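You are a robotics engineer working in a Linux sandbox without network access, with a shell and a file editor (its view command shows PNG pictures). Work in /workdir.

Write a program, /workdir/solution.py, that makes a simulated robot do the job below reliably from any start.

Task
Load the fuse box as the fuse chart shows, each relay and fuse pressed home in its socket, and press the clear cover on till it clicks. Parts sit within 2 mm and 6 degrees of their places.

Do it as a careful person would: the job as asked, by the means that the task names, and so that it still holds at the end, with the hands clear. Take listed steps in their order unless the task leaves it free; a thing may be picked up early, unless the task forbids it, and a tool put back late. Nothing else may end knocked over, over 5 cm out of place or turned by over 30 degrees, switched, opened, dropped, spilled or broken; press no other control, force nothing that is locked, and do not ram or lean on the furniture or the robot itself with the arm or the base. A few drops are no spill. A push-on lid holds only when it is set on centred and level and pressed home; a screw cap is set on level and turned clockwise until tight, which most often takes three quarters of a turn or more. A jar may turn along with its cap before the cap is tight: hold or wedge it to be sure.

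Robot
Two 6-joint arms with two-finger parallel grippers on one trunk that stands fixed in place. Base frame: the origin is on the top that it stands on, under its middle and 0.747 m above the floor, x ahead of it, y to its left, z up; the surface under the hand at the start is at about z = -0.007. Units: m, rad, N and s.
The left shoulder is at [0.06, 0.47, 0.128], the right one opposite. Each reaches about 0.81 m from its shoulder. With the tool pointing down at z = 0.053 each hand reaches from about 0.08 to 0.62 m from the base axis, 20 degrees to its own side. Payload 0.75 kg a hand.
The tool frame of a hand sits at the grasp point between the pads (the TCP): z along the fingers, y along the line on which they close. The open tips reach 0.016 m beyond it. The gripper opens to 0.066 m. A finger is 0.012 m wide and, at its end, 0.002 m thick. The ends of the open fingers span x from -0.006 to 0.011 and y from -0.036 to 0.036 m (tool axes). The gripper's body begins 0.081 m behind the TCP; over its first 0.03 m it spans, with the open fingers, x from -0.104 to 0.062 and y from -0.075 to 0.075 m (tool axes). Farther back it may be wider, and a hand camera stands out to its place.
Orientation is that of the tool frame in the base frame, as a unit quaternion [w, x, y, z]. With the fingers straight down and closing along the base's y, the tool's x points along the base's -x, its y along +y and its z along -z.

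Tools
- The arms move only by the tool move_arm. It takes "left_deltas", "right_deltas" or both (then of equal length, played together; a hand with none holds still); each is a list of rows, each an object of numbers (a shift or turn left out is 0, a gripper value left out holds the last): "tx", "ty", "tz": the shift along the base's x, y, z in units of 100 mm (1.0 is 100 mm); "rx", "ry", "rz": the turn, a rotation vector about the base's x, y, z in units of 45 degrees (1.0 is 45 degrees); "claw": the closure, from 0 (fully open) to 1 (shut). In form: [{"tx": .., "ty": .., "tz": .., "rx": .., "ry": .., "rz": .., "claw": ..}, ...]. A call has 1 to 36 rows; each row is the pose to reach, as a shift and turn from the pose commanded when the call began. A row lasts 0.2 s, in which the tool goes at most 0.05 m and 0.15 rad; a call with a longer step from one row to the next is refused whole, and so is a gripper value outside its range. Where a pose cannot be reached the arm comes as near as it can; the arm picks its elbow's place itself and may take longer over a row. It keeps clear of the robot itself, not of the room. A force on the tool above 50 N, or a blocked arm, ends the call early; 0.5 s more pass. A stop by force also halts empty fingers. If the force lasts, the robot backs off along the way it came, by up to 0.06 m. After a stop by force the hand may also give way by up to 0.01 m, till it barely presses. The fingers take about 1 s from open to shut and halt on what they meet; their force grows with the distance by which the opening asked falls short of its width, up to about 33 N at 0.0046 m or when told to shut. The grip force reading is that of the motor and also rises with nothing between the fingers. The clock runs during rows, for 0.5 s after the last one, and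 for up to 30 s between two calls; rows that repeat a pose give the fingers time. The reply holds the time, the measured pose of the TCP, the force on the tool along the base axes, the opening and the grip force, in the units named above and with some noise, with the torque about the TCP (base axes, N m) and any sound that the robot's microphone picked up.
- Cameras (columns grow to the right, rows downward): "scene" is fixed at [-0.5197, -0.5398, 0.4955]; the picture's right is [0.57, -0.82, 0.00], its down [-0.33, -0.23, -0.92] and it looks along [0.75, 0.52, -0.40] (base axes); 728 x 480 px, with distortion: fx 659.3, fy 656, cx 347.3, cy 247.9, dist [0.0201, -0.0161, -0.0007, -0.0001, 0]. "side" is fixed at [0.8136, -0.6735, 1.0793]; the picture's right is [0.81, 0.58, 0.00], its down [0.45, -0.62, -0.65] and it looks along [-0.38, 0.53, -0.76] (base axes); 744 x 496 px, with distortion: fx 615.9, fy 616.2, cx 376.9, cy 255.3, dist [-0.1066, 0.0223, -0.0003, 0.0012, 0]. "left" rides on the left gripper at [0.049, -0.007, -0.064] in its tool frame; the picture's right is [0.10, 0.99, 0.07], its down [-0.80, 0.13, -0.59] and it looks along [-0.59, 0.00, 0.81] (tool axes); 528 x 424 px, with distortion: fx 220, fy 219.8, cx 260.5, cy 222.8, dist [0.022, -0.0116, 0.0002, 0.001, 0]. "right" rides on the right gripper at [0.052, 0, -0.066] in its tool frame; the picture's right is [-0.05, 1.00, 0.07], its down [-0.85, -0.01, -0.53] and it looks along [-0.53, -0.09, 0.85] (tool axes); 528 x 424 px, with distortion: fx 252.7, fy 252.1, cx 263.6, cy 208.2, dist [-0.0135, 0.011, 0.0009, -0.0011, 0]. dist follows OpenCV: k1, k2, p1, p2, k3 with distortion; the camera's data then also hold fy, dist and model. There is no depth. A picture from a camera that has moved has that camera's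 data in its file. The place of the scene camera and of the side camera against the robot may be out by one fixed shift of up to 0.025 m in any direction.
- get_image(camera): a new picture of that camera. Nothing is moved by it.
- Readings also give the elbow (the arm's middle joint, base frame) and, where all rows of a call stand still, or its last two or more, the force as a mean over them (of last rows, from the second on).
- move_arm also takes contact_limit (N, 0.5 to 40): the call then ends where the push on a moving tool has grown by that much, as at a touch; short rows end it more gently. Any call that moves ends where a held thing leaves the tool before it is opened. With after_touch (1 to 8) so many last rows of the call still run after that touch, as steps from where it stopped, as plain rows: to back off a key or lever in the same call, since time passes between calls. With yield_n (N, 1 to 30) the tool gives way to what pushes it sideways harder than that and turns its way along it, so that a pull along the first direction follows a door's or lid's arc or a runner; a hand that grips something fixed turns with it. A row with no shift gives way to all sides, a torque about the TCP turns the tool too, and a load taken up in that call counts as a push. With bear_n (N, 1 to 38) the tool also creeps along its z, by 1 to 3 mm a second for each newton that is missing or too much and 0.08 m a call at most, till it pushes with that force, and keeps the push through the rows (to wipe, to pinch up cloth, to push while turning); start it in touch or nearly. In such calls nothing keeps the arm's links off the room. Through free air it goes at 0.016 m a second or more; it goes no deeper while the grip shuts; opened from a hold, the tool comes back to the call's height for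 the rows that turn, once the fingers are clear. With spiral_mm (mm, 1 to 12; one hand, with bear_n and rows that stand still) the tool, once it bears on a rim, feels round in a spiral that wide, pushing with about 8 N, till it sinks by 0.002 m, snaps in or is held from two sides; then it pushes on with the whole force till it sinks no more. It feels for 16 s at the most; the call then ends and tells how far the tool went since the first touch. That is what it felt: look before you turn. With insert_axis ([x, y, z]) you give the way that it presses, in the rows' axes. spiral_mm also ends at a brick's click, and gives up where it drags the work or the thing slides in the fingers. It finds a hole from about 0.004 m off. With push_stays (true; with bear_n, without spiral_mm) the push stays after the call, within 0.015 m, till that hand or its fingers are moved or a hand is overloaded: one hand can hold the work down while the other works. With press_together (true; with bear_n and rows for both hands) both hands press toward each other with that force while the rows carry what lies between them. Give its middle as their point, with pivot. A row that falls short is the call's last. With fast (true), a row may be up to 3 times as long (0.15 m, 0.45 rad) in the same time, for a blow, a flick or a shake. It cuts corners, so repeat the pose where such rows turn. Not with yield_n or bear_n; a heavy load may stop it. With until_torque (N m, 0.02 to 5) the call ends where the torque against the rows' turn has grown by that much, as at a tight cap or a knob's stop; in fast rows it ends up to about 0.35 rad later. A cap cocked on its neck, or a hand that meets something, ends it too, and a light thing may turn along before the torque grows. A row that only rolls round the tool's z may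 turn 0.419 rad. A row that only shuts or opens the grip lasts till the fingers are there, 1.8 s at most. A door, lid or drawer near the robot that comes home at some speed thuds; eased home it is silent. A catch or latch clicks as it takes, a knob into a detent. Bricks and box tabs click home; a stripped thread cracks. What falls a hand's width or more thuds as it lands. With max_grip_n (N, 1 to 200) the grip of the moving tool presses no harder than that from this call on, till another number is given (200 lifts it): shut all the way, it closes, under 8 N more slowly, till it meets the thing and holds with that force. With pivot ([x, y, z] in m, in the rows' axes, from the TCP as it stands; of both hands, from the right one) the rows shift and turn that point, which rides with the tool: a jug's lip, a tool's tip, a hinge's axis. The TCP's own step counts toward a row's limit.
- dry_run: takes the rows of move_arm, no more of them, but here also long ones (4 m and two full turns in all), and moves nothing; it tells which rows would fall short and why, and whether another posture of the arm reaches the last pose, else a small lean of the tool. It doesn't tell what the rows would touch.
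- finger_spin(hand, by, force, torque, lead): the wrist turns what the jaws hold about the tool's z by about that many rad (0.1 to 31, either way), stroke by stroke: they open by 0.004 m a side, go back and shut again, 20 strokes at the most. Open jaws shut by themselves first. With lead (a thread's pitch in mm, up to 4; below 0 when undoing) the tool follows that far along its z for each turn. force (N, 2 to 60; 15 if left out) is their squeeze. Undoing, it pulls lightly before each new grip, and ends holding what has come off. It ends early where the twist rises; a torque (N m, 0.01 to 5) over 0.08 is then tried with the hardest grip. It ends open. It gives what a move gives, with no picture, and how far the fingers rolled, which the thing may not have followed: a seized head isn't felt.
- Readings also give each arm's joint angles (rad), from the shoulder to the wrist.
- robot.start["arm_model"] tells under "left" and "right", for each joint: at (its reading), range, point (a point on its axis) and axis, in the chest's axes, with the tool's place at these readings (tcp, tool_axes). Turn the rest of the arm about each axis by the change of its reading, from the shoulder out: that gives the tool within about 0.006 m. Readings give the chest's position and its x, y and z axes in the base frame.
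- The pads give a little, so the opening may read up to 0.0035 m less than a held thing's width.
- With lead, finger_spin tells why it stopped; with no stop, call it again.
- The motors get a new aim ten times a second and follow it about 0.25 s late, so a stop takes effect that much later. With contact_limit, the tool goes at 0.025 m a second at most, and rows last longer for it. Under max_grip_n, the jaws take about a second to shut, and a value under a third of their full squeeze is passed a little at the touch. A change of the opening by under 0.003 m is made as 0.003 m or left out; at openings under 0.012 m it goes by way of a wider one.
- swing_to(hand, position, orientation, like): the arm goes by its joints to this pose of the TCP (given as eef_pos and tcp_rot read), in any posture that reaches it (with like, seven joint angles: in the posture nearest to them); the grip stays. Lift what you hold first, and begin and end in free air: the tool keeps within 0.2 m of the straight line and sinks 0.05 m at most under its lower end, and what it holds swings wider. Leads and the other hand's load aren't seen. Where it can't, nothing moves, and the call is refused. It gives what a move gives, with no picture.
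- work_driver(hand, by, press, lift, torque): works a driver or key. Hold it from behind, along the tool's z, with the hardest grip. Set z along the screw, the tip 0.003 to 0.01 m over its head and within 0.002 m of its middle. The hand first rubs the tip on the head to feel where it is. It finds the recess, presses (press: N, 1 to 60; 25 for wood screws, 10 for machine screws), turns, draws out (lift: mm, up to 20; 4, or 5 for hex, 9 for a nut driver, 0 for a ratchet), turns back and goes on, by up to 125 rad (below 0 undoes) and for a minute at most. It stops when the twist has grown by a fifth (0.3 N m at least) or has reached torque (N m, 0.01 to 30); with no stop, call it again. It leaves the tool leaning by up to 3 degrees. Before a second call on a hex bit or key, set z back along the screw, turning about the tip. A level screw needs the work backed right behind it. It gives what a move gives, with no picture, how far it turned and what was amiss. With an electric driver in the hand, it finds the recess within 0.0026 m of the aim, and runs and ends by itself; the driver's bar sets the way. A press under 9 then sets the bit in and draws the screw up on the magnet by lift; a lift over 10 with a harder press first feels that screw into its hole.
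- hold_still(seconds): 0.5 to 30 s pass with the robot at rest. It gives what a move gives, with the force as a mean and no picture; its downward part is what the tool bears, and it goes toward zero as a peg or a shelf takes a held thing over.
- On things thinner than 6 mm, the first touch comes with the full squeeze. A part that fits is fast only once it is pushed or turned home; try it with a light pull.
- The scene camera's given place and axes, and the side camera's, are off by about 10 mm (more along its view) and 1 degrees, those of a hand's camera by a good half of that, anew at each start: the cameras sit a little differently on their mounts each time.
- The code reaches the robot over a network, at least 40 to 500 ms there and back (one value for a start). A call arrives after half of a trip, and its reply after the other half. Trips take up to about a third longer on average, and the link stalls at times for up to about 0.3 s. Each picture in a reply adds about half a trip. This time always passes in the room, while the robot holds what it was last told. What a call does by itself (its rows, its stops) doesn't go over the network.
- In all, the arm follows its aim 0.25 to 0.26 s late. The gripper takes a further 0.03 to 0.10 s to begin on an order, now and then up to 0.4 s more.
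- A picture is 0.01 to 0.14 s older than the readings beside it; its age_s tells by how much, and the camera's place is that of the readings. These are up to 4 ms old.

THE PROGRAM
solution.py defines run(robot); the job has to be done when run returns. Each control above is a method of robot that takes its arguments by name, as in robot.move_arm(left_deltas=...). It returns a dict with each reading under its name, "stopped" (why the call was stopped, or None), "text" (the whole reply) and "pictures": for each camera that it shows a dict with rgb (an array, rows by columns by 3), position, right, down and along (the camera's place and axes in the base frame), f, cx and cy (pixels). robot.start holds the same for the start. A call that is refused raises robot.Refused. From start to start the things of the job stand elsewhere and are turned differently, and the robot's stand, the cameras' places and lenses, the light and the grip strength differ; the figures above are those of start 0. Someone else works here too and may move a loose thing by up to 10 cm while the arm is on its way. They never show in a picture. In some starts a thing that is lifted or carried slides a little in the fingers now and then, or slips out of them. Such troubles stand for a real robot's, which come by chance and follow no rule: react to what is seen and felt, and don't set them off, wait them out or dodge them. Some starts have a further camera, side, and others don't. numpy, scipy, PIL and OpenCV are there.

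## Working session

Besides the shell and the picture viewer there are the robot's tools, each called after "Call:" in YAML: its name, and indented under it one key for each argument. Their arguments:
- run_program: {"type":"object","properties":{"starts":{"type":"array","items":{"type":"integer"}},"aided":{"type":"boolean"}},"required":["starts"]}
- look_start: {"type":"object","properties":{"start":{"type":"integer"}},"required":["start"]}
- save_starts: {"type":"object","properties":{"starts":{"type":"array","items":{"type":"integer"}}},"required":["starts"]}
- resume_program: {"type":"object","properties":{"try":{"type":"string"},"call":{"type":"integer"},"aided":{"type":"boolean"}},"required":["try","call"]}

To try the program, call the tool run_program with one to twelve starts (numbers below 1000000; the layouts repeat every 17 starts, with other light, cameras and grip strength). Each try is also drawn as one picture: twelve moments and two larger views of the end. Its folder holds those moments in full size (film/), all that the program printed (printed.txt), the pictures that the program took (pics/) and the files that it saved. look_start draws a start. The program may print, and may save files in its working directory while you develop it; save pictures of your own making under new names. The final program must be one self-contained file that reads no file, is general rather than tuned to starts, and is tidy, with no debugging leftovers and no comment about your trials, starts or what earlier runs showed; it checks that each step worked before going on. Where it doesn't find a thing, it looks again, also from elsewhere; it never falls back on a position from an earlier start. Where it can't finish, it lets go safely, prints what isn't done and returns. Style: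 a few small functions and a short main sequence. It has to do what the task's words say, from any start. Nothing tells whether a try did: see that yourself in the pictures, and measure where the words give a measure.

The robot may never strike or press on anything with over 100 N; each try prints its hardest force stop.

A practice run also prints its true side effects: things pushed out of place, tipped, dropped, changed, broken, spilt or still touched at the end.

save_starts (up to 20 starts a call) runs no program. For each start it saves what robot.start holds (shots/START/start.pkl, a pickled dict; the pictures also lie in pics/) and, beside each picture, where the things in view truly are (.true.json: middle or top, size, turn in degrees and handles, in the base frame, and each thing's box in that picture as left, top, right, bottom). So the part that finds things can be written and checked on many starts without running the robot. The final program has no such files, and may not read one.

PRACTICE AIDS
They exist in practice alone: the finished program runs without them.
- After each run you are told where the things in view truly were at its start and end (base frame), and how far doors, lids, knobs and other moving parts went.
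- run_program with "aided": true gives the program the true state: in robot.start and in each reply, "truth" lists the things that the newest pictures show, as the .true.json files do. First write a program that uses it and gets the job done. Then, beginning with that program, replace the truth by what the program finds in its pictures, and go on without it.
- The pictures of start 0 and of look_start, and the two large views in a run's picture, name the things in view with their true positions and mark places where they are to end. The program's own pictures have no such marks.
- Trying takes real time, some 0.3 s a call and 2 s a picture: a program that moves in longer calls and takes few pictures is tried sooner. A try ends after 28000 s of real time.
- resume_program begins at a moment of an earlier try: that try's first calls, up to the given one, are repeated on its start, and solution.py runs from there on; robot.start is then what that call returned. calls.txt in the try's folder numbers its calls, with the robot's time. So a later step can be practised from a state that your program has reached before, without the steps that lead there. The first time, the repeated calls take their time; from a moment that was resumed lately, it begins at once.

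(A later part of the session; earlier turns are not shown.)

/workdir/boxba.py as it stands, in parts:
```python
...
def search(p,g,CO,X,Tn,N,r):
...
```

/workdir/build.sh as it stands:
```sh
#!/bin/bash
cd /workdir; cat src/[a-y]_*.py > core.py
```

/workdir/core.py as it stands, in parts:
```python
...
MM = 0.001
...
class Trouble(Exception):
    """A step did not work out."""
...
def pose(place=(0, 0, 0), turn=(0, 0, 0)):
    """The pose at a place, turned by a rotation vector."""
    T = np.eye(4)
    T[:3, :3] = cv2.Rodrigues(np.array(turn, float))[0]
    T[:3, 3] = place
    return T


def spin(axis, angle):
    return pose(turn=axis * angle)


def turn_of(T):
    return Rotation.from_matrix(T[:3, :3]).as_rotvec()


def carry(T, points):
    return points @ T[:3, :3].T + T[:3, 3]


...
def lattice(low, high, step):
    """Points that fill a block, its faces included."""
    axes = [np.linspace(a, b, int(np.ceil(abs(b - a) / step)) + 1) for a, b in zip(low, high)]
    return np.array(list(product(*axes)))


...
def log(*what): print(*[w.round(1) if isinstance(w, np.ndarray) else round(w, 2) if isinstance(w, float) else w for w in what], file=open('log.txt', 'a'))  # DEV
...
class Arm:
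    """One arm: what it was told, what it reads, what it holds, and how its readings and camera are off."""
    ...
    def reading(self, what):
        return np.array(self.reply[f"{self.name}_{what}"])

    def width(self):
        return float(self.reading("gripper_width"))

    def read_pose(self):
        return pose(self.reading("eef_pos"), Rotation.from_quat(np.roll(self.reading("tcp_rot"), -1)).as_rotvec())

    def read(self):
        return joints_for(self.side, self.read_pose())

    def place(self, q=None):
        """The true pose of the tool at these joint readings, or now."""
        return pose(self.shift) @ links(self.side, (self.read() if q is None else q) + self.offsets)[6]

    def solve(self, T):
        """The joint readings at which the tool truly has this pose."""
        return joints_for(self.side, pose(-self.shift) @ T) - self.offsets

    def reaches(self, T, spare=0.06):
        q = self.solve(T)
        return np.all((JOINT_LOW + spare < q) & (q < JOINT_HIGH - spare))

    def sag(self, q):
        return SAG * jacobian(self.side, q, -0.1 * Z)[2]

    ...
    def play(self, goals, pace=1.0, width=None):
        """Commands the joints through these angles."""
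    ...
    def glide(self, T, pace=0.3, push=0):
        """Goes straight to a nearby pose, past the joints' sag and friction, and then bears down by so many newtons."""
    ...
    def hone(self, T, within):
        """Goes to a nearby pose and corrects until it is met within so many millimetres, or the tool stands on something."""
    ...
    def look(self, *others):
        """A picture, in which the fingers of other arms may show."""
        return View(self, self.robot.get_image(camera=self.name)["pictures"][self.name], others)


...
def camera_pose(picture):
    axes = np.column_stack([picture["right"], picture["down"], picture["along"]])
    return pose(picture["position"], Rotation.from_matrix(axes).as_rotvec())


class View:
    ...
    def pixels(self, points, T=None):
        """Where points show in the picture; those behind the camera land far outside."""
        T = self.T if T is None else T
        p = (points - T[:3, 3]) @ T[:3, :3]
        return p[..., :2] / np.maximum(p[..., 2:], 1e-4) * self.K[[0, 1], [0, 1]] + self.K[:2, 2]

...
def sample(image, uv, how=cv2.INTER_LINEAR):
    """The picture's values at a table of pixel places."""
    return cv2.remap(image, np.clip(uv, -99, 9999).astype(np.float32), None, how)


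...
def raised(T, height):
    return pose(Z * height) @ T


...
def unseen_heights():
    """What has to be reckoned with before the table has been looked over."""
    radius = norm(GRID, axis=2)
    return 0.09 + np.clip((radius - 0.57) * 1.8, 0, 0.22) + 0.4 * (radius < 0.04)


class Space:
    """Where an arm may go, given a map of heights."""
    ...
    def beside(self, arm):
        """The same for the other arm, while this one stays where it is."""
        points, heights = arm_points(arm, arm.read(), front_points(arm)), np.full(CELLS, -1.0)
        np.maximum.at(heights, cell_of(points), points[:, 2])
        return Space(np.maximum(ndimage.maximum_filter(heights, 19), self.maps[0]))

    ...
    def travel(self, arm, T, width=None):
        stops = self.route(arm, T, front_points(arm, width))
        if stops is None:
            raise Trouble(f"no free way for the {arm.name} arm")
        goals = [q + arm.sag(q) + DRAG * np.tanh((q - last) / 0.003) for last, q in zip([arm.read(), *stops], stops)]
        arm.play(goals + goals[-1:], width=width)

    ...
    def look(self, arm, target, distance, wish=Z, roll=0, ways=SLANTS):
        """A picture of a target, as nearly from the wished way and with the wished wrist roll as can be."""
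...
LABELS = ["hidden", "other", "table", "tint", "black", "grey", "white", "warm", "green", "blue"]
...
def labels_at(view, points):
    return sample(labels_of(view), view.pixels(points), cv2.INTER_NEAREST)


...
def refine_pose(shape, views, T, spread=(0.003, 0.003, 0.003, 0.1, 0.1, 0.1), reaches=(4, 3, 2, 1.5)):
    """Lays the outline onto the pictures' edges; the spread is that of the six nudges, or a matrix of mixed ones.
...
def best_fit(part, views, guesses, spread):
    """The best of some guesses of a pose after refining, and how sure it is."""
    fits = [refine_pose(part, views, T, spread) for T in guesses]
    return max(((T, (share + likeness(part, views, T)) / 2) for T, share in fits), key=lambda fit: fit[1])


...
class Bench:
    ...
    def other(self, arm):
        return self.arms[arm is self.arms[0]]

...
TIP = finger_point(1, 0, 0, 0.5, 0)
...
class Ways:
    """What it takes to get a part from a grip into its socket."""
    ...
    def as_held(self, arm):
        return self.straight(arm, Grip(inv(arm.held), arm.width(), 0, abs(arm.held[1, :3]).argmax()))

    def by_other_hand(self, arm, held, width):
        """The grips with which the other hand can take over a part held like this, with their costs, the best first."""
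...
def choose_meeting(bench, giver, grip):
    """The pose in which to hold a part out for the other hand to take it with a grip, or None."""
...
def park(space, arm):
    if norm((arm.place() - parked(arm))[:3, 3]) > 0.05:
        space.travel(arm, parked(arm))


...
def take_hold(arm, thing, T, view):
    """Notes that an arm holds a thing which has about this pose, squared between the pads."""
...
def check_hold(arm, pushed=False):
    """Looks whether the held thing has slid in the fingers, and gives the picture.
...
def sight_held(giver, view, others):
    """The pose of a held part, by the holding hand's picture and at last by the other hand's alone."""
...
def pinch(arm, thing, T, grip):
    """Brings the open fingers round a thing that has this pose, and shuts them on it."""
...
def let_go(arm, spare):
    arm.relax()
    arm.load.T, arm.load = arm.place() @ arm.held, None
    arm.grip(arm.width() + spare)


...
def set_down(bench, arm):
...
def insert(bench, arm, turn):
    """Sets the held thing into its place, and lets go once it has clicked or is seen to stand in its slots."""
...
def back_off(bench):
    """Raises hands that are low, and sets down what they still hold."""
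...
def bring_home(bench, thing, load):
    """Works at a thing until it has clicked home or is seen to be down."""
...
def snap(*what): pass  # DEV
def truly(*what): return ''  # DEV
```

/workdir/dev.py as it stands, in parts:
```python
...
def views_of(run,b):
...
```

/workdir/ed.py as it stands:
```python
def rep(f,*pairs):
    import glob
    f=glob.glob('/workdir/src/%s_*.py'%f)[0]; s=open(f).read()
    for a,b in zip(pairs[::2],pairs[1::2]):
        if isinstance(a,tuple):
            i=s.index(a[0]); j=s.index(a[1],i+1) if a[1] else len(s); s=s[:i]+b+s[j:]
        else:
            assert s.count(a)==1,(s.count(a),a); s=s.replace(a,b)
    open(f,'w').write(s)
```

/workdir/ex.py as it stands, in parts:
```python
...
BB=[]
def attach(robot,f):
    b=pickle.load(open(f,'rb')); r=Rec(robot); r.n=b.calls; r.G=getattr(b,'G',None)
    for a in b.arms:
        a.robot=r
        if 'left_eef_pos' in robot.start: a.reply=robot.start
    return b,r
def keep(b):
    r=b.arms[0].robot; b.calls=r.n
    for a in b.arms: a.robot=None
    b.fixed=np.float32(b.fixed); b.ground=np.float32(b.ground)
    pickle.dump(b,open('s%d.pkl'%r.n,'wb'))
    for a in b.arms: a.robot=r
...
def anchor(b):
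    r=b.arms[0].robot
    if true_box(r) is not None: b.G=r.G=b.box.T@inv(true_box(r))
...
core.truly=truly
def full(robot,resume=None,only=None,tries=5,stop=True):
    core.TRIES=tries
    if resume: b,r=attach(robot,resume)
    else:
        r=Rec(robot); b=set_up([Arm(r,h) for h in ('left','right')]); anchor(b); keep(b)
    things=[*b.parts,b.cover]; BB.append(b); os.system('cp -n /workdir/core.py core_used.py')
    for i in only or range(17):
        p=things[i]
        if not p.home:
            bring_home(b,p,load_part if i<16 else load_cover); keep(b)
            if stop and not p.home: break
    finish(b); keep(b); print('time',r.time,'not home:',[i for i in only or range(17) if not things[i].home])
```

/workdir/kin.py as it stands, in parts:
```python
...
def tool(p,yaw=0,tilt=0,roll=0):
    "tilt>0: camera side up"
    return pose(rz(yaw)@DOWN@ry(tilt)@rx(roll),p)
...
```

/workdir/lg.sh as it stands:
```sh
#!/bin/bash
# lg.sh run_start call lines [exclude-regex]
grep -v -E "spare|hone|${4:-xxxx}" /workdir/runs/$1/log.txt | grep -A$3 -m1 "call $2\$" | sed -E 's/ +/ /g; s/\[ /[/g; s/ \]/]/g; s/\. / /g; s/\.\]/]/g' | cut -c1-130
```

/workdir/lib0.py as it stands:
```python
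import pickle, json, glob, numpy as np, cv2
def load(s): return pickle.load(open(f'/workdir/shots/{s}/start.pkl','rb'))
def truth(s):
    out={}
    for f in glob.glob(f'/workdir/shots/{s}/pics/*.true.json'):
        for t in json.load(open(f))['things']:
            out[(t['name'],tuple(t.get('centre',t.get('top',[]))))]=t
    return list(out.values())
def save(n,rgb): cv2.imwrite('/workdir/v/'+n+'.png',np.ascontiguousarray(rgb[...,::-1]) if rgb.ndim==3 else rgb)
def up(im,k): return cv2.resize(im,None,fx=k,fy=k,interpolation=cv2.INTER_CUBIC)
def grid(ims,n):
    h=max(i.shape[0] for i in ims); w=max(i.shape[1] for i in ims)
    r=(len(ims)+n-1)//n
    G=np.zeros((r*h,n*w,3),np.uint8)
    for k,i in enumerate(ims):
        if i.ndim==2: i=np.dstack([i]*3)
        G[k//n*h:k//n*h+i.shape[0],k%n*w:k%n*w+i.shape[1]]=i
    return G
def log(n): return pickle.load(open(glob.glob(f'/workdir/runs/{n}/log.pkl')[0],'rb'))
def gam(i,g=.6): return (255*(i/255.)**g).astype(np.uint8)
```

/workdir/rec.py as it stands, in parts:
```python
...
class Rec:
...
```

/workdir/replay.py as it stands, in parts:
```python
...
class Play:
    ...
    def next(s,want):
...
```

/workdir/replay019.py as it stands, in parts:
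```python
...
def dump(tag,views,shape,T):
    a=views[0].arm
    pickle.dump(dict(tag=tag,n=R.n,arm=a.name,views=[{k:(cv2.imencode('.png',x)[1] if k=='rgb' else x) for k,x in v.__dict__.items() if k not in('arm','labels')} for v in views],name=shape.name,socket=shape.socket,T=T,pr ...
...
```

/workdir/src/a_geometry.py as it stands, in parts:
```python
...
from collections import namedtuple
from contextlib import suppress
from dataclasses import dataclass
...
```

```bash
cd /workdir && export OMP_NUM_THREADS=1 && python - <<'E'
from ed import rep
rep('e','''def shift_between(''','''def fit_between_pads(part, view, tool, T):
    """The pose of a part that may have slid and pivoted between the pads of a tool, and how sure it is."""
    shifts = lattice((-6, 0, -6), (6, 0, 6), 3) * MM @ tool[:3, :3].T
    moves = np.kron(np.eye(2), tool[:3, :3]) * (0.003, 1e-5, 0.003, 1e-4, 0.05, 1e-4)
    return best_fit(part, [view], [pose(shift) @ T for shift in shifts], moves)


def rides_along(first, second, T):
    """Whether what lies around a pose in one picture has moved with the hand by the time of another."""
    around = carry(T, lattice((-0.04, -0.04, -0.005), (0.04, 0.04, -0.005), 0.002))[None]
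    around = around[(labels_at(first, around) > 0) & (labels_at(second, around) > 0) & (norm(around - T[:3, 3], axis=2) > 0.02)][None]
    before = np.float32(sample(first.rgb, first.pixels(around)))
    moved, stayed = (abs(sample(second.rgb, view.pixels(around)) - before).mean() for view in (first, second))
    log('  rides', float(moved), float(stayed))  # DEV
    return moved < stayed


def shift_between(''')
rep('h',('def sight_held(','def pinch('),'''def sight_held(giver, view, others):
    """The pose of a held part, by the holding hand's picture and at last by the other hand's alone."""
    guesses = [giver.place() @ giver.held @ pose(shift) for shift in lattice((0, -4, -4), (0, 4, 4), 4) * MM]
    T, sure = best_fit(giver.load, [view, *others], guesses, (0.002,) * 3 + (0.01,) * 3)
    D = inv(giver.place() @ giver.held) @ T; T2, s2 = refine_pose(giver.load, others, T, (0.0007,) * 3 + (0.005,) * 3); log('  both', sure, D[:3, 3] * 1e3, s2, (inv(T) @ T2)[:3, 3] * 1e3, truly(giver, giver.load, T2)); snap('both', [view, *others], giver.load, T2)  # DEV
    if sure < 0.3:
        raise Trouble(f"the {giver.load.name} is no longer held as it was")
    return refine_pose(giver.load, others, T, (0.0007,) * 3 + (0.005,) * 3)[0]


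''',
'''def grasp(bench''','''def draw_out(bench, arm):
    """Lifts a part that stood upright, and rocks it for as long as a rack that it sticks in comes along."""
    start, blade = arm.place(), arm.load.blade
    for axis in (Y, X, Z) * 2:
        arm.glide(raised(start, blade + 0.002), 0.2)
        view, T = arm.look(), arm.place() @ arm.held
        arm.glide(raised(start, blade + 0.012), 0.2)
        if not rides_along(view, arm.look(), T):
            return
        bench.stale = True
        path = [arm.solve(raised(T, 0.004) @ spin(axis, angle) @ inv(arm.held)) for angle in (0.12, -0.12) * 5 + (0,)]
        arm.play([q + arm.sag(q) for q in path], 0.7)
    arm.glide(start)
    let_go(arm, 0.01)
    raise Trouble("a part sticks in its rack")


def grasp(bench''',
'''    take_hold(arm, thing, now, arm.look())
''','''    take_hold(arm, thing, now, arm.look())
    if thing is not bench.cover and now[2, 2] > 0.9:
        draw_out(bench, arm)
''',
('''def hand_over(''','def set_down('),'''def take_over(taker, giver, grip, hover):
    """Comes onto the part that the other hand holds out and pinches it; that hand lets go and sees how it then sits."""
    part, views = giver.load, [taker.look(giver)]
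    taker.glide(giver.place() @ giver.held @ hover)
    T, before = sight_held(giver, giver.last_seen, views + [taker.look(giver)]), giver.place()
    bias = inv(T) @ fit_between_pads(part, giver.last_seen, T @ grip.T, T)[0]
    taker.hone(T @ hover, (1, 1, 3))
    pinch(taker, part, T, grip)
    take_hold(taker, part, giver.place() @ inv(before) @ T, None)
    giver.load = None
    giver.grip(giver.width() + 0.014)
    giver.glide(giver.place() @ pose(-Z * 0.035))
    guess, view = taker.place() @ taker.held @ bias, giver.look(taker)
    T, sure = fit_between_pads(part, view, taker.place(), guess)
    log('  taken', sure, (inv(guess) @ T)[:3, 3] * 1e3, np.degrees(norm(turn_of(inv(guess) @ T)))); snap('taken', [view], part, T)  # DEV
    if sure > 0.33 and norm((T - guess)[:3, 3]) > MM:
        taker.held = taker.held @ inv(guess) @ T
    taker.last_seen = taker.look(giver)


def hand_over(bench, giver):
    """Passes the held part to the other hand if that is the better way; gives the arm that holds the part then."""
    part, taker, ways = giver.load, bench.other(giver), Ways(bench, giver.load)
    cost, grip = next(ways.by_other_hand(giver, giver.held, giver.width()), (np.inf, None))
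    if cost >= ways.as_held(giver) or (T := choose_meeting(bench, giver, grip)) is None:
        return giver
    ways.space.travel(giver, T @ inv(giver.held))
    check_hold(giver)
    T, space = giver.place() @ giver.held, ways.space.beside(giver)
    grip = next((grip for _, grip in ways.by_other_hand(giver, giver.held, giver.width())
                 if all(taker.reaches(T @ raised(grip.T, up)) for up in (0, 0.07))), None)
    if grip is None:
        return giver
    log('  meet', T[:3, 3] * 1e3, np.arccos(T[2, 2]), grip.cost, np.degrees(np.arccos(giver.held[2, :3] @ grip.T[:3, 2])))  # DEV
    hover = raised(grip.T, part.size[2] + 0.003 - carry(grip.T, TIP)[2])
    away = {giver: giver.place() @ pose(-Z * 0.075), taker: T @ raised(hover, 0.06)}
    space.travel(taker, away[taker], grip.width + 0.012)
    try:
        take_over(taker, giver, grip, hover)
    finally:
        free = taker if taker.load is None else giver
        free.glide(away[free], 0.5)
        park(bench.space().beside(bench.other(free)), free)
    return taker


''',
'''push, (inv(T) @ arm.place())[:3, 3] * 1e3, arm.reading('contact_force'))''','''push, (arm.place() - T)[:3, 3] * 1e3, arm.reading('contact_force'))''',
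'''push, (inv(T) @ arm.place())[:3, 3] * 1e3, arm.reading('contact_force'), arm.heard)''','''push, (arm.place() - T)[:3, 3] * 1e3, arm.reading('contact_force'), arm.heard)''')
E
./build.sh; ./lg.sh 023_start9 292 40 "dry|examine|hover|width" | head -34;  ./lg.sh 023_start9 176 40 "dry|examine|hover|width" | head -32 | tail -24
```

```text
black power relay 466.8 call 292
 grip left axis 0 cost 4.14 1.88 lean 20.0 A 11.0
 down [-1.3 -0.7 1.5] [1.2 -0.9 0.5]
 hold 0.88 0.0 | true [-2 0 0] tilt 90/90
 hold 0.74 0.0 | true [1 0 0] tilt 15/15
 meet [270.8 1.2 117.3] 0.26 1.7 107.58
 both 0.47 [0.6 0.2 -0] 0.59 [0.7 -0.5 -0.1] | true [-1 1 0] tilt 15/15
 down [-0.6 0.9 0.2] [1.1 0.5 2.5]
 taken 0.55 [-0.6 -0.3 0.9]
 hold 0.71 0.0 | true [1 1 -1] tilt 1/0
 box [0.9 -0.6 0.4] 0.04 0.59 142
 hold 0.9 0.0 | true [1 1 -1] tilt 0/0
 box [-0.1 0 0.4] -0.05 0.58 260
 over [0.3 0 3.8] [-0.2 -0.6 0.3] | box [0 0 0]
 push 12 [1.2 0.2 0.8] [-6 -9.7 3]
 push 22 [2.4 0 3.9] [2.4 0.3 12.8]
 push 31 [3 0.3 4.8] [5 8.8 17.1]
 push 39 [2.6 -0.2 5.7] [2.1 3.3 26.4]
 push 39 [4.5 1.8 5] [8.1 16.3 27.6] 
 hold 0.41 0.0 | true [1 1 0] tilt 1/0
 box [-1.1 -1.1 0.9] 0.44 0.55 100
 rim [-0.7 -0 3.7] | true [0 1 -7] tilt 1/0 | box [1 0 -1]
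black power relay 540.1 call 338
 press left 0.0
 push 12 [-0.8 -1.4 5.1] [-5.8 8.2 -0.6]
 push 22 [-0.3 -1 5.4] [4.5 -4.8 9.8]
 push 31 [-0.2 -0.6 5.6] [-2.1 1.2 21.3]
 push 39 [-0.5 -0.8 9.2] [-0.7 -0.7 30.8]
 push 39 [-0.5 -0.8 9.2] [-0.7 -0.7 30.8] snap
orange large fuse 562.6 call 349
 tones [21, 36, 63]
 TROUBLE the orange large fuse is not where it was seen
orange large fuse 594.0 call 367
 again
 taken 0.68 [-2.7 0.7 -1]
 hold 0.43 0.0 | true [-2 0 -2] tilt 9/0
 box [0 -0.1 0.1] 0.04 0.6 303
 hold 0.76 0.0 | true [-2 0 -2] tilt 9/0
 box [0 0 0] -0.02 0.59 514
 over [-0.6 -0 1.8] [-0.1 0.3 -0] | box [0 0 0]
 push 12 [-1 -0.2 -1.5] [-5.3 -8.3 6.9]
 push 22 [-0.4 -2.3 -0.2] [-0.1 -1.5 15.9]
 push 31 [-0.3 -2.3 0] [2.1 2.6 22.8]
 push 31 [-0.3 -2.3 0] [2.1 2.6 22.8] 
 hold 0.43 -1.5 SLID | true [-2 0 -2] tilt 2/0
 box [0.2 -0.1 0.2] -0.08 0.57 179
 rim [-0.6 -1.8 13] | true [2 -2 1] tilt 2/0 | box [0 0 0]
 hold 0.82 0.0 | true [-2 0 -2] tilt 2/0
 box [0.1 -0.1 0.5] 0.07 0.53 192
 over [-0.6 0.3 3.6] [0 0.2 -0.1] | box [0 0 0]
 push 12 [-0 0.5 -0.8] [-5.9 -9.3 5.1]
 push 22 [1.5 -0.1 3.9] [-3.1 -3.7 15.1]
 push 31 [2.1 0.2 4.8] [0.9 3.2 18.5]
 push 39 [2.5 0 8.5] [-0.1 -1.9 24.7]
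 push 39 [2.5 0 8.5] [-0.1 -1.9 24.7] snap
grey micro relay 349.8 call 228
 grip left axis 0 cost 2.04 -0.35 lean 30.0 B 11.0
 down [0.3 -0.1 -0.1] [0.7 0.4 5.4]
```

```bash
cd /workdir && export OMP_NUM_THREADS=1 && python - <<'E'
from ed import rep
rep('h',('def bring_home(',None),'''def bring_home(bench, thing, load):
    """Works at a thing until it has clicked home or is seen to be down."""
    for attempt in range(TRIES):
        if not thing.home:
            bench.setbacks = max(attempt - 1, 0)
            log(thing.name, bench.arms[0].robot.time, 'call', bench.arms[0].robot.n)  # DEV
            with troubles_told(bench.arms[0].robot):
                back_off(bench)
                (press if thing.seated else load)(bench, thing)


def finish(bench):
    """Lets go of what is held, takes both hands away and tells what is left undone."""
    with troubles_told(bench.arms[0].robot):
        back_off(bench)
    for arm in bench.arms:
        with troubles_told(arm.robot):
            park(bench.space(), arm)
    undone = [thing.name for thing in (*bench.parts, bench.cover) if not thing.home]
    print("Not done: " + ", ".join(undone) if undone else "The fuse box is loaded and its cover is on.")


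def run(robot):
    bench = None
    for _ in range(3):
        with troubles_told(robot):
            bench = bench or set_up(robot)
    if bench is None:
        return print("Not done: the whole job")
    for part in bench.parts * 2:
        bring_home(bench, part, load_part)
    if all(part.home for part in bench.parts):
        bring_home(bench, bench.cover, load_cover)
    finish(bench)
def snap(*what): pass  # DEV
def truly(*what): return ''  # DEV
''',
'''# ---------------------------------------------------------------- the job
''','''# ---------------------------------------------------------------- the job

TRIES = 10


@contextmanager
def troubles_told(robot):
    """Ends a step that has gone wrong, and tells why."""
    try:
        yield
    except (Trouble, robot.Refused, ValueError, cv2.error) as trouble:
        log('  TROUBLE', trouble if isinstance(trouble, Trouble) else 'BUG ' + __import__('traceback').format_exc())  # DEV
        print(f"A step failed: {trouble}")

''',
'''def set_up(arms):
    """Calibrates both arms on the box and finds what is on the table."""
    space, views, box = Space(unseen_heights()), {}, None
''','''def set_up(robot):
    """Calibrates both arms on the box and finds what is on the table."""
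    arms, space, views, box = [Arm(robot, "left"), Arm(robot, "right")], Space(unseen_heights()), {}, None
''')
rep('b','''        self.robot, self.name, self.reply = robot, name, robot.start
        self.side = 1 if name == "left" else -1
        self.told, self.heard = self.read(), ""
        self.load = self.held = self.last_seen = None
        self.stated_mount = inv(self.read_pose()) @ camera_pose(robot.start["pictures"][name])
''','''        self.robot, self.name, self.reply = robot, name, robot.start
        self.side = 1 if name == "left" else -1
        self.told, self.heard = self.read(), ""
        self.load = self.held = self.last_seen = None
        self.stated_mount = inv(self.read_pose()) @ camera_pose(robot.start["pictures"][name])
''')
# keep the arms across repeated set-ups, as they carry the latest readings
rep('h','''def set_up(robot):
    """Calibrates both arms on the box and finds what is on the table."""
    arms, space, views, box = [Arm(robot, "left"), Arm(robot, "right")], Space(unseen_heights()), {}, None
''','''def set_up(arms):
    """Calibrates both arms on the box and finds what is on the table."""
    space, views, box = Space(unseen_heights()), {}, None
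''','''    bench = None
    for _ in range(3):
        with troubles_told(robot):
            bench = bench or set_up(robot)
''','''    arms, bench = [Arm(robot, "left"), Arm(robot, "right")], None
    for _ in range(3):
        with troubles_told(robot):
            bench = bench or set_up(arms)
''')
E
cat > strip.py <<'E'
"core.py -> final.py without the DEV lines"
import re,ast
s=''.join(l for l in open('/workdir/core.py') if not l.rstrip().endswith('# DEV'))
s=re.sub(r'\n+(# -----)',r'\n\n\n\1',s); s=re.sub(r'\n{4,}','\n\n\n',s).rstrip()+'\n'
ast.parse(s); assert not re.search(r'\b(log|snap|truly)\(',s); open('/workdir/final.py','w').write(s); print(s.count('\n'),'lines')
E
./build.sh; python strip.py; python - <<'E'
s=open('/workdir/ex.py').read()
i=s.index('def full(')
s=s[:i]+'''def full(robot,resume=None,only=None,tries=6,stop=True):
    core.TRIES=tries
    if resume: b,r=attach(robot,resume)
    else:
        r=Rec(robot); b=set_up([Arm(r,h) for h in ('left','right')]); anchor(b); keep(b)
    things=[*b.parts,b.cover]; BB.append(b); os.system('cp -n /workdir/core.py core_used.py')
    for i in only or range(17):
        p=things[i]
        if not p.home and (i<16 or all(p.home for p in b.parts)):
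            bring_home(b,p,load_part if i<16 else load_cover); keep(b)
            if stop and not p.home: break
    finish(b); keep(b); print('time',r.time)
'''
open('/workdir/ex.py','w').write(s)
E
cat > solution.py <<'E'
import sys; sys.path.insert(0,'/workdir')
from ex import *
def run(robot): full(robot,resume='/workdir/runs/023_start9/s82.pkl',only=[10,15])
E
```

```text
1695 lines
```

Call:
resume_program:
  try: "023_start9"
  call: 82
  aided: true

```text
start 9: the program crashed; ended at 98 s after 0 calls; force stops 0; side effects: none; picture: runs/027_start9/film.png
truly, at the start (base frame, m): fuse box middle [0.368, 0.018, 0.013], turned 87.0 degrees; power relay middle [0.232, 0.227, 0.003], turned 30.0 degrees; micro relay middle [0.483, 0.222, 0.0], turned 69.0 degrees; power relay middle [0.388, 0.396, 0.006], turned 176.0 degrees; micro relay middle [0.416, 0.368, 0.009], turned -94.0 degrees; power relay middle [0.449, 0.219, 0.008], turned -157.0 degrees; large blade fuse middle [0.519, 0.094, -0.003], turned 107.0 degrees; large blade fuse middle [0.271, 0.395, 0.003], turned -16.0 degrees; large blade fuse middle [0.183, 0.031, -0.003], turned -112.0 degrees; large blade fuse middle [0.165, 0.35, -0.003], turned 26.0 degrees; large blade fuse middle [0.161, -0.021, -0.003], turned 158.0 degrees; small blade fuse middle [0.492, -0.03, -0.005], turned -118.0 degrees; small blade fuse middle [0.173, -0.122, -0.005], turned 175.0 degrees; small blade fuse middle [0.562, -0.053, -0.005], turned 94.0 degrees; small blade fuse middle [0.339, -0.412, -0.005], turned -71.0 degrees; small blade fuse middle [0.107, -0.221, 0.004], turned -42.0 degrees
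truly, at the end (base frame, m): fuse box middle [0.368, 0.018, 0.013], turned 87.0 degrees; power relay middle [0.232, 0.227, 0.003], turned 30.0 degrees; micro relay middle [0.483, 0.222, 0.0], turned 69.0 degrees; power relay middle [0.388, 0.396, 0.006], turned 176.0 degrees; micro relay middle [0.416, 0.368, 0.009], turned -94.0 degrees; power relay middle [0.449, 0.219, 0.008], turned -157.0 degrees; large blade fuse middle [0.519, 0.094, -0.003], turned 107.0 degrees; large blade fuse middle [0.271, 0.395, 0.003], turned -16.0 degrees; large blade fuse middle [0.183, 0.031, -0.003], turned -112.0 degrees; large blade fuse middle [0.165, 0.35, -0.003], turned 26.0 degrees; large blade fuse middle [0.161, -0.021, -0.003], turned 158.0 degrees; small blade fuse middle [0.492, -0.03, -0.005], turned -118.0 degrees; small blade fuse middle [0.173, -0.122, -0.005], turned 175.0 degrees; small blade fuse middle [0.562, -0.053, -0.005], turned 94.0 degrees; small blade fuse middle [0.339, -0.412, -0.005], turned -71.0 degrees; small blade fuse middle [0.107, -0.221, 0.004], turned -42.0 degrees
Traceback (most recent call last):
  File "solution.py", line 2, in <module>
    from ex import *
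  File "/workdir/ex.py", line 3, in <module>
    from dev import *
  File "/workdir/dev.py", line 3, in <module>
    from core import *
  File "/workdir/core.py", line 1660, in <module>
    @contextmanager
     ^^^^^^^^^^^^^^
NameError: name 'contextmanager' is not defined
```

```bash
cd /workdir && export OMP_NUM_THREADS=1 && sed -i 's/from contextlib import suppress/from contextlib import contextmanager, suppress/' src/a_geometry.py && cat >> strip.py <<'E'
import dis,builtins,types
ns={'__name__':'builtins'}; code=compile(s,'final','exec'); exec(code,ns)
def walk(c):
    for i in dis.get_instructions(c):
        if i.opname=='LOAD_GLOBAL' and i.argval not in ns and not hasattr(builtins,i.argval): print('UNDEFINED',i.argval,c.co_name)
    for k in c.co_consts:
        if isinstance(k,types.CodeType): walk(k)
walk(code)
un=[n for n in set(re.findall(r'^\s*(?:def|class) (\w+)',s,re.M))|{n for n in ns if n.isupper()} if len(re.findall(r'\b%s\b'%n,s))<2 and n not in('run',)]
if un: print('unused',un)
E
echo 'python strip.py' >> build.sh; ./build.sh
```

```text
1695 lines
unused ['on_level']
```

Call:
resume_program:
  try: "023_start9"
  call: 82
  aided: true

```text
start 9: the program ran to its end; ended at 368 s after 172 calls; force stops 0; side effects: none; picture: runs/028_start9/film.png
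truly, at the start (base frame, m): fuse box middle [0.368, 0.018, 0.013], turned 87.0 degrees; power relay middle [0.232, 0.227, 0.003], turned 30.0 degrees; micro relay middle [0.483, 0.222, 0.0], turned 69.0 degrees; power relay middle [0.388, 0.396, 0.006], turned 176.0 degrees; micro relay middle [0.416, 0.368, 0.009], turned -94.0 degrees; power relay middle [0.449, 0.219, 0.008], turned -157.0 degrees; large blade fuse middle [0.519, 0.094, -0.003], turned 107.0 degrees; large blade fuse middle [0.271, 0.395, 0.003], turned -16.0 degrees; large blade fuse middle [0.183, 0.031, -0.003], turned -112.0 degrees; large blade fuse middle [0.165, 0.35, -0.003], turned 26.0 degrees; large blade fuse middle [0.161, -0.021, -0.003], turned 158.0 degrees; small blade fuse middle [0.492, -0.03, -0.005], turned -118.0 degrees; small blade fuse middle [0.173, -0.122, -0.005], turned 175.0 degrees; small blade fuse middle [0.562, -0.053, -0.005], turned 94.0 degrees; small blade fuse middle [0.339, -0.412, -0.005], turned -71.0 degrees; small blade fuse middle [0.107, -0.221, 0.004], turned -42.0 degrees
truly, at the end (base frame, m): fuse box middle [0.368, 0.018, 0.013], turned 87.0 degrees; power relay middle [0.232, 0.227, 0.003], turned 30.0 degrees; micro relay middle [0.483, 0.222, 0.0], turned 69.0 degrees; power relay middle [0.388, 0.396, 0.006], turned 176.0 degrees; micro relay middle [0.416, 0.368, 0.009], turned -94.0 degrees; power relay middle [0.449, 0.219, 0.008], turned -157.0 degrees; large blade fuse middle [0.519, 0.094, -0.003], turned 107.0 degrees; large blade fuse middle [0.271, 0.395, 0.003], turned -16.0 degrees; large blade fuse middle [0.183, 0.031, -0.003], turned -112.0 degrees; large blade fuse middle [0.165, 0.35, -0.003], turned 26.0 degrees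; large blade fuse middle [0.161, -0.021, -0.003], turned 158.0 degrees; small blade fuse middle [0.41, 0.093, 0.032], turned 87.0 degrees; small blade fuse middle [0.173, -0.122, -0.005], turned 175.0 degrees; small blade fuse middle [0.562, -0.053, -0.005], turned 94.0 degrees; small blade fuse middle [0.339, -0.412, -0.005], turned -71.0 degrees; small blade fuse middle [0.082, -0.235, 0.002], turned -63.0 degrees
Not done: black power relay, grey micro relay, black power relay, grey micro relay, black power relay, orange large fuse, yellow large fuse, blue large fuse, green large fuse, red large fuse, green small fuse, blue small fuse, tan small fuse, yellow small fuse, cover
time 367.5
```

```bash
cd /workdir && ./lg.sh 028_start9 82 100 "dry|examine|hover|width|settle|push (12|22)|  box" | cut -c1-100
```

```text
red small fuse 97.5 call 82
 tones [20, 20, 47, 64]
 grip right axis 0 cost 0.05 0.0 lean 1.14 A 11.0
 down [-0.1 -0.1 -0.4] [-4.5 -2 0.4]
 rides 22.54 31.39
 rides 16.05 12.1
 hold 0.87 0.0 | none
 hold 0.81 0.0 | none
 hold 0.9 0.0 | none
 over [0.4 -0 2.8] [-0.1 -0 -0.1] | box [0 0 -1]
 push 31 [0.1 -0.5 -6.6] [-2.9 -3.6 21.4]
 push 31 [0.1 -0.5 -6.6] [-2.9 -3.6 21.4] snap
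red small fuse 182.0 call 145
 again
red small fuse 223.3 call 183
 grip left axis 0 cost 5.86 -0.35 lean 30.0 B 11.0
 down [-0.5 -0.4 0.5] [-3.8 3.6 5]
 hold 0.77 0.0 | true [-1 -1 1] tilt 90/89
 rest [239.7 85.9 11.4]
red small fuse 279.1 call 201
 grip right axis 0 cost 2.34 -0.36 lean 25.0 B 11.0
 down [0.3 0.2 0.4] [0.8 2.4 4.1]
 hold 0.92 0.0 | true [1 -1 0] tilt 90/90
 hold 0.85 0.0 | true [1 -1 1] tilt 14/14
 meet [271.2 0.4 169.9] 0.25 2.82 114.73
 both 0.5 [0.1 -0.4 0.2] 0.77 [-0.1 0 0] | true [1 -1 0] tilt 14/14
 down [0.5 0.1 0.3] [6 -9.5 2.6]
 taken 0.47 [-0.2 -0 -0.3] 0.3
 hold 0.59 0.0 | true [1 1 0] tilt 0/0
 hold 0.75 0.0 | true [2 0 0] tilt 1/1
 over [-0.9 -1 3.5] [-0.4 0.4 -0] | box [0 0 0]
 push 31 [0.4 -0.2 -3.1] [2.9 -3.2 26.3]
 push 39 [0.4 -0.3 -7.2] [6.2 -5.4 31]
 push 39 [0.4 -0.3 -7.2] [6.2 -5.4 31] snap
```

```bash
cd /workdir && export OMP_NUM_THREADS=1 && cat > a.py <<'E'
from dev import *
b=pickle.load(open('runs/023_start9/s82.pkl','rb'))
V=views_of('028_start9',b); V=[v for v in V if 28<v.n<55 and v.width<.03]
print([(v.n,round(v.arm.place(v.q)[2,3]*1e3)) for v in V])
save('p',grid([cv2.resize(v.rgb,None,fx=.8,fy=.8) for v in V[:6]],3))
pickle.dump(V,open('/tmp/V.pkl','wb'))
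E
python a.py
```

```text
[(34, 39), (39, 27), (41, 37), (43, 47), (47, 35), (49, 47), (51, 83), (53, 87)]
```

View /workdir/v/p.png

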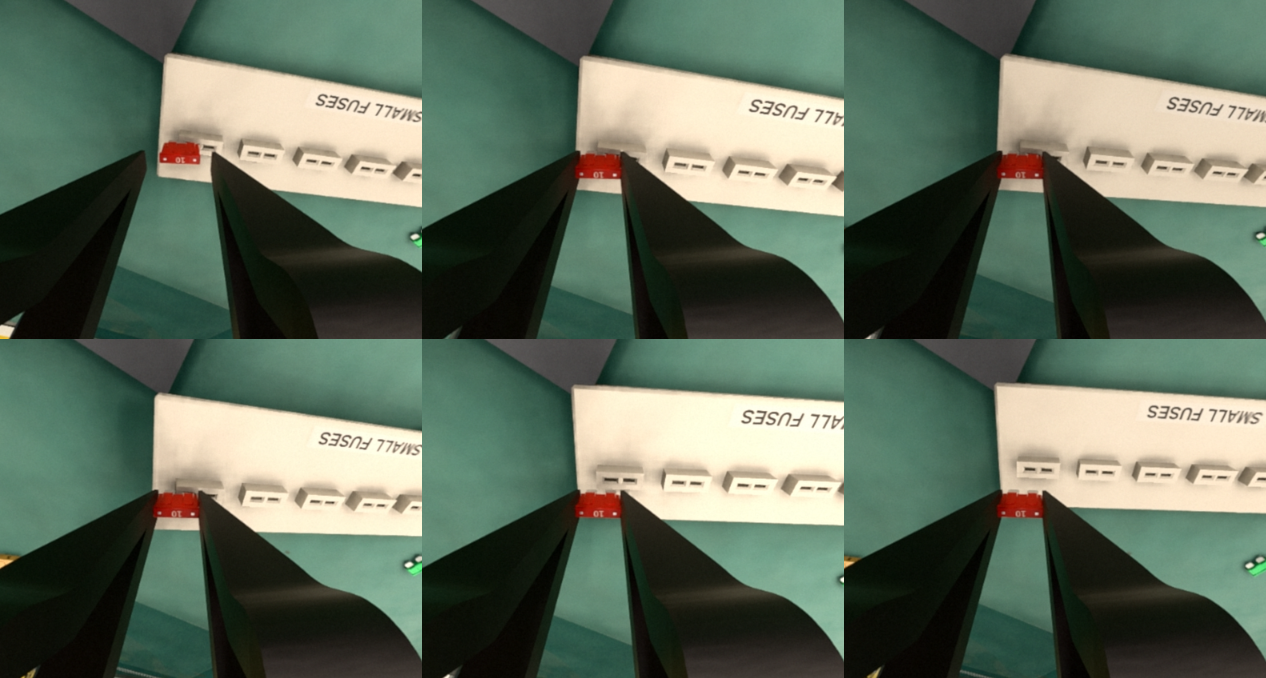

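```bash
cd /workdir && export OMP_NUM_THREADS=1 && python - <<'E'
from ed import rep
rep('e',('def rides_along(','def shift_between('),'''def rides_along(first, second, place):
    """Whether what lies around a place in one picture has moved with the hand by the time of another."""
    around = lattice(place - (0.03, 0.03, 0), place + (0.03, 0.03, 0), MM)[None]
    around = around[(labels_at(first, around) > 0) & (labels_at(second, around) > 0)
                    & (np.maximum(labels_at(first, around), labels_at(second, around)) < LABELS.index("warm"))][None]
    before = sample(first.rgb, first.pixels(around)).ravel()
    moved, stayed = (np.corrcoef(before, sample(second.rgb, view.pixels(around)).ravel())[0, 1] for view in (first, second))
    log('  rides', float(moved), float(stayed))  # DEV
    return moved > stayed


''')
rep('h','''    start, blade = arm.place(), arm.load.blade
''','''    start, blade = arm.place(), arm.load.blade
    foot = carry(start @ arm.held, -Z * blade)
''','rides_along(view, arm.look(), T)','rides_along(view, arm.look(), foot)')
rep('b',('''
    def rays(self''','''

def sample('''),'')
E
./build.sh; cat > a.py <<'E'
from dev import *
core.log=print
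V={v.n:v for v in pickle.load(open('/tmp/V.pkl','rb'))}
pl=np.array([.192,-.338,.004])
for a,b in((39,41),(41,43),(47,49)): rides_along(V[a],V[b],pl)
b=pickle.load(open('runs/023_start9/s82.pkl','rb')); V=views_of('025_start9',b)
rides_along(V[-6],V[-2],pl)
E
python a.py
```

```text
1690 lines
  rides 0.985156883898232 0.8733385759091713
  rides 0.98312790640048 0.8820603093026399
  rides 0.9078120928198763 0.9816665264723298
  rides 0.9708279158050406 0.906748507129881
```

```bash
cd /workdir && cat > solution.py <<'E'
import sys; sys.path.insert(0,'/workdir')
from ex import *
def run(robot): full(robot,tries=6,stop=False)
E
df -h /workdir /tmp | tail -2; du -sh runs
```

```text
/dev/vda        252G  8.2G   74G  10% /
/dev/vda        252G  8.2G   74G  10% /
5.5G	runs
```

Call:
run_program:
  starts: [21,30,22,23]
  aided: true

```text
start 21: the program ran to its end; ended at 1809 s after 1031 calls; force stops 0; side effects: none; picture: runs/029_start21/film.png
truly, at the start (base frame, m): fuse box middle [0.37, -0.041, 0.013], turned -9.0 degrees; power relay middle [0.418, 0.155, 0.002], turned 93.0 degrees; micro relay middle [0.14, 0.267, 0.009], turned -11.0 degrees; power relay middle [0.385, 0.25, 0.002], turned -27.0 degrees; micro relay middle [0.359, 0.123, -0.002], turned -62.0 degrees; power relay middle [0.171, -0.121, 0.002], turned 52.0 degrees; large blade fuse middle [0.274, 0.377, -0.005], turned 13.0 degrees; large blade fuse middle [0.185, 0.022, -0.005], turned 38.0 degrees; large blade fuse middle [0.048, 0.112, -0.005], turned -53.0 degrees; large blade fuse middle [0.308, 0.081, -0.005], turned 130.0 degrees; large blade fuse middle [0.238, -0.167, -0.005], turned 1.0 degrees; small blade fuse middle [0.144, -0.05, -0.007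], turned -11.0 degrees; small blade fuse middle [0.451, -0.167, -0.007], turned 123.0 degrees; small blade fuse middle [0.326, -0.479, -0.007], turned 94.0 degrees; small blade fuse middle [0.173, -0.184, -0.007], turned -96.0 degrees; small blade fuse middle [0.122, -0.287, -0.007], turned 113.0 degrees
truly, at the end (base frame, m): fuse box middle [0.369, -0.043, 0.013], turned -10.0 degrees; power relay middle [0.297, 0.016, 0.043], turned -10.0 degrees; micro relay middle [0.337, 0.008, 0.043], turned -10.0 degrees; power relay middle [0.456, -0.013, 0.043], turned -10.0 degrees; micro relay middle [0.416, -0.006, 0.043], turned -10.0 degrees; power relay middle [0.377, 0.001, 0.044], turned -10.0 degrees; large blade fuse middle [0.29, -0.029, 0.04], turned -10.0 degrees; large blade fuse middle [0.329, -0.036, 0.04], turned -10.0 degrees; large blade fuse middle [0.369, -0.043, 0.04], turned -10.0 degrees; large blade fuse middle [0.408, -0.051, 0.04], turned -10.0 degrees; large blade fuse middle [0.448, -0.058, 0.04], turned 170.0 degrees; small blade fuse middle [0.443, -0.099, 0.033], turned -10.0 degrees; small blade fuse middle [0.313, -0.075, 0.033], turned -10.0 degrees; small blade fuse middle [0.345, -0.081, 0.032], turned -10.0 degrees; small blade fuse middle [0.377, -0.087, 0.033], turned 170.0 degrees; small blade fuse middle [0.41, -0.093, 0.032], turned 170.0 degrees
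calibration rms 0.17 22
roll [-0.1 -0.3 -1.2] -0.8
roll [-0.1  0.1 -1. ] -1.1
A step failed: the box is not where it was
A step failed: the box is not where it was
The fuse box is loaded and its cover is on.
time 1809.1

start 30: the program ran to its end; ended at 1540 s after 1021 calls; force stops 0; side effects: none; picture: runs/029_start30/film.png
truly, at the start (base frame, m): fuse box middle [0.245, -0.053, 0.017], turned -174.0 degrees; power relay middle [0.253, 0.107, 0.006], turned 19.0 degrees; micro relay middle [0.177, 0.044, 0.003], turned -170.0 degrees; power relay middle [0.367, 0.158, 0.006], turned 87.0 degrees; micro relay middle [0.161, 0.108, 0.013], turned -127.0 degrees; power relay middle [0.446, 0.059, 0.006], turned -105.0 degrees; large blade fuse middle [0.257, 0.247, 0.0], turned -101.0 degrees; large blade fuse middle [0.309, 0.342, 0.0], turned 97.0 degrees; large blade fuse middle [0.381, 0.044, 0.0], turned 97.0 degrees; large blade fuse middle [0.131, 0.175, 0.014], turned 110.0 degrees; large blade fuse middle [0.236, 0.309, 0.0], turned -75.0 degrees; small blade fuse middle [0.434, -0.047, -0.002], turned -175.0 degrees; small blade fuse middle [0.394, -0.048, -0.002], turned 168.0 degrees; small blade fuse middle [0.206, -0.345, -0.002], turned -156.0 degrees; small blade fuse middle [0.289, -0.298, 0.008], turned 21.0 degrees; small blade fuse middle [0.281, -0.175, -0.002], turned 75.0 degrees
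truly, at the end (base frame, m): fuse box middle [0.24, -0.05, 0.017], turned -173.0 degrees; power relay middle [0.322, -0.085, 0.047], turned -173.0 degrees; micro relay middle [0.283, -0.089, 0.046], turned -173.0 degrees; power relay middle [0.168, -0.103, 0.047], turned -173.0 degrees; micro relay middle [0.206, -0.098, 0.046], turned -173.0 degrees; power relay middle [0.245, -0.094, 0.047], turned 7.0 degrees; large blade fuse middle [0.317, -0.041, 0.043], turned -173.0 degrees; large blade fuse middle [0.278, -0.046, 0.043], turned -173.0 degrees; large blade fuse middle [0.24, -0.05, 0.043], turned -173.0 degrees; large blade fuse middle [0.201, -0.055, 0.043], turned 7.0 degrees; large blade fuse middle [0.163, -0.059, 0.043], turned -173.0 degrees; small blade fuse middle [0.156, -0.02, 0.036], turned -173.0 degrees; small blade fuse middle [0.282, -0.005, 0.036], turned -173.0 degrees; small blade fuse middle [0.251, -0.009, 0.036], turned -173.0 degrees; small blade fuse middle [0.219, -0.013, 0.036], turned -173.0 degrees; small blade fuse middle [0.188, -0.017, 0.036], turned -173.0 degrees
calibration rms 0.21 25
roll [-0.2  0.4 -0.9] 1.2
roll [-0.1  0.1 -0.4] -1.1
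A step failed: the grey micro relay is not where it was seen
The fuse box is loaded and its cover is on.
time 1539.5

start 22: the program ran to its end; ended at 1645 s after 1055 calls; force stops 0; side effects: none; picture: runs/029_start22/film.png
truly, at the start (base frame, m): fuse box middle [0.275, -0.009, 0.019], turned -84.0 degrees; power relay middle [0.384, 0.055, 0.009], turned -81.0 degrees; micro relay middle [0.437, -0.262, 0.028], turned 97.0 degrees; power relay middle [0.145, 0.099, 0.009], turned -155.0 degrees; micro relay middle [0.383, 0.104, 0.006], turned -46.0 degrees; power relay middle [0.224, 0.433, 0.009], turned -56.0 degrees; large blade fuse middle [0.444, 0.289, 0.003], turned 90.0 degrees; large blade fuse middle [0.396, -0.248, 0.013], turned -87.0 degrees; large blade fuse middle [0.397, 0.462, 0.003], turned -55.0 degrees; large blade fuse middle [0.071, 0.227, 0.003], turned -123.0 degrees; large blade fuse middle [0.293, 0.414, 0.003], turned -105.0 degrees; small blade fuse middle [0.269, -0.345, 0.002], turned 122.0 degrees; small blade fuse middle [0.164, -0.263, 0.011], turned 125.0 degrees; small blade fuse middle [0.368, 0.003, 0.002], turned -137.0 degrees; small blade fuse middle [0.265, -0.166, 0.002], turned -28.0 degrees; small blade fuse middle [0.395, -0.43, 0.002], turned 162.0 degrees
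truly, at the end (base frame, m): fuse box middle [0.276, -0.006, 0.019], turned -84.0 degrees; power relay middle [0.309, 0.07, 0.048], turned 96.0 degrees; micro relay middle [0.32, -0.038, 0.047], turned -84.0 degrees; power relay middle [0.324, -0.074, 0.047], turned -84.0 degrees; micro relay middle [0.312, 0.034, 0.047], turned -84.0 degrees; power relay middle [0.316, -0.002, 0.047], turned -84.0 degrees; large blade fuse middle [0.268, 0.066, 0.044], turned -84.0 degrees; large blade fuse middle [0.276, -0.006, 0.044], turned -84.0 degrees; large blade fuse middle [0.279, -0.042, 0.044], turned -84.0 degrees; large blade fuse middle [0.283, -0.078, 0.044], turned -84.0 degrees; small blade fuse middle [0.234, 0.035, 0.037], turned -84.0 degrees; small blade fuse middle [0.237, 0.005, 0.037], turned -84.0 degrees; small blade fuse middle [0.24, -0.025, 0.037], turned -84.0 degrees; small blade fuse middle [0.243, -0.054, 0.037], turned -84.0 degrees; small blade fuse middle [0.246, -0.084, 0.037], turned 96.0 degrees; fuse box cover middle [0.276, -0.006, 0.056], turned 96.0 degrees
calibration rms 0.14 21
roll [-0.5  0.3 -1.3] 0.9
roll [ 0.2  0.2 -0.6] -2.8
A step failed: the green small fuse is no longer held as it was
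A step failed: the red small fuse is not where it was seen
A step failed: the box is not where it was
The fuse box is loaded and its cover is on.
time 1644.7

start 23: the program ran to its end; ended at 1521 s after 929 calls; force stops 39, the hardest at 61 N; side effects: fb large8 is still touched; fb large9 is still touched; fb large7 does not stay where it was left; fb large6 does not stay where it was left; fb large8 does not stay where it was left; fb micro1 does not stay where it was left; picture: runs/029_start23/film.png
truly, at the start (base frame, m): fuse box middle [0.3, -0.012, 0.021], turned -87.0 degrees; power relay middle [0.266, 0.354, 0.021], turned -1.0 degrees; micro relay middle [0.434, 0.222, 0.008], turned 133.0 degrees; power relay middle [0.166, 0.228, 0.011], turned 39.0 degrees; micro relay middle [0.322, 0.161, 0.018], turned -95.0 degrees; power relay middle [0.212, 0.379, 0.011], turned -173.0 degrees; large blade fuse middle [0.357, 0.339, 0.014], turned 159.0 degrees; large blade fuse middle [0.354, 0.436, 0.004], turned 163.0 degrees; large blade fuse middle [0.107, 0.263, 0.004], turned 164.0 degrees; large blade fuse middle [0.37, 0.156, 0.014], turned -19.0 degrees; large blade fuse middle [0.222, 0.186, 0.014], turned 155.0 degrees; small blade fuse middle [0.375, -0.44, 0.003], turned -125.0 degrees; small blade fuse middle [0.173, -0.044, 0.003], turned 147.0 degrees; small blade fuse middle [0.091, -0.041, 0.003], turned 120.0 degrees; small blade fuse middle [0.447, -0.133, 0.003], turned 26.0 degrees; small blade fuse middle [0.279, -0.278, 0.012], turned -126.0 degrees
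truly, at the end (base frame, m): fuse box middle [0.31, -0.455, 0.134], turned -174.0 degrees; power relay middle [0.394, -0.495, 0.134], turned 6.0 degrees; micro relay middle [0.282, -0.507, 0.162], turned -174.0 degrees; power relay middle [0.32, -0.503, 0.152], turned -174.0 degrees; micro relay middle [0.357, -0.499, 0.143], turned 6.0 degrees; power relay middle [0.245, -0.511, 0.171], turned -174.0 degrees; large blade fuse middle [0.391, -0.451, 0.14], turned 6.0 degrees; large blade fuse middle [0.353, -0.456, 0.149], turned -174.0 degrees; large blade fuse middle [0.316, -0.46, 0.159], turned -174.0 degrees; large blade fuse middle [0.28, -0.464, 0.169], turned -173.0 degrees; large blade fuse middle [0.242, -0.468, 0.184], turned -175.0 degrees; small blade fuse middle [0.375, -0.44, 0.003], turned -125.0 degrees; small blade fuse middle [0.137, 0.102, 0.003], turned 120.0 degrees; small blade fuse middle [0.025, -0.063, 0.003], turned 79.0 degrees; small blade fuse middle [0.447, -0.133, 0.003], turned 26.0 degrees; small blade fuse middle [0.294, -0.296, 0.012], turned -131.0 degrees
topped in row 11 (right hand): the force on the tool passed its limit at 54 N (the readings are from after the stop); the commanded pose is now the measured one
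A step failed: the right arm stopped: stopped in row 11 (right hand): the force on the tool passed its limit at 53 N (the readings are from after the stop); the commanded pose is now the measured one
A step failed: the right arm stopped: stopped in row 10 (right hand): the force on the tool passed its limit at 53 N (the readings are from after the stop); the commanded pose is now the measured one
A step failed: the right arm stopped: stopped in row 9 (right hand): the force on the tool passed its limit at 51 N (the readings are from after the stop); the commanded pose is now the measured one
A step failed: the right arm stopped: stopped in row 9 (right hand): the force on the tool passed its limit at 51 N (the readings are from after the stop); the commanded pose is now the measured one
A step failed: the right arm stopped: stopped in row 9 (right hand): the force on the tool passed its limit at 50 N (the readings are from after the stop); the commanded pose is now the measured one
A step failed: the right arm stopped: stopped in row 8 (right hand): the force on the tool passed its limit at 50 N (the readings are from after the stop); the commanded pose is now the measured one
A step failed: the right arm stopped: stopped in row 10 (right hand): the force on the tool passed its limit at 55 N (the readings are from after the stop); the commanded pose is now the measured one
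A step failed: the right arm stopped: stopped in row 11 (right hand): the force on the tool passed its limit at 54 N (the readings are from after the stop); the commanded pose is now the measured one
A step failed: the right arm stopped: stopped in row 9 (right hand): the force on the tool passed its limit at 54 N (the readings are from after the stop); the commanded pose is now the measured one
A step failed: the right arm stopped: stopped in row 6 (right hand): the force on the tool passed its limit at 60 N (the readings are from after the stop); the commanded pose is now the measured one
A step failed: the right arm stopped: stopped in row 6 (right hand): the force on the tool passed its limit at 56 N (the readings are from after the stop); the commanded pose is now the measured one
Not done: red large fuse, red small fuse, green small fuse, blue small fuse, tan small fuse, yellow small fuse, red small fuse, cover
time 1521.4
```

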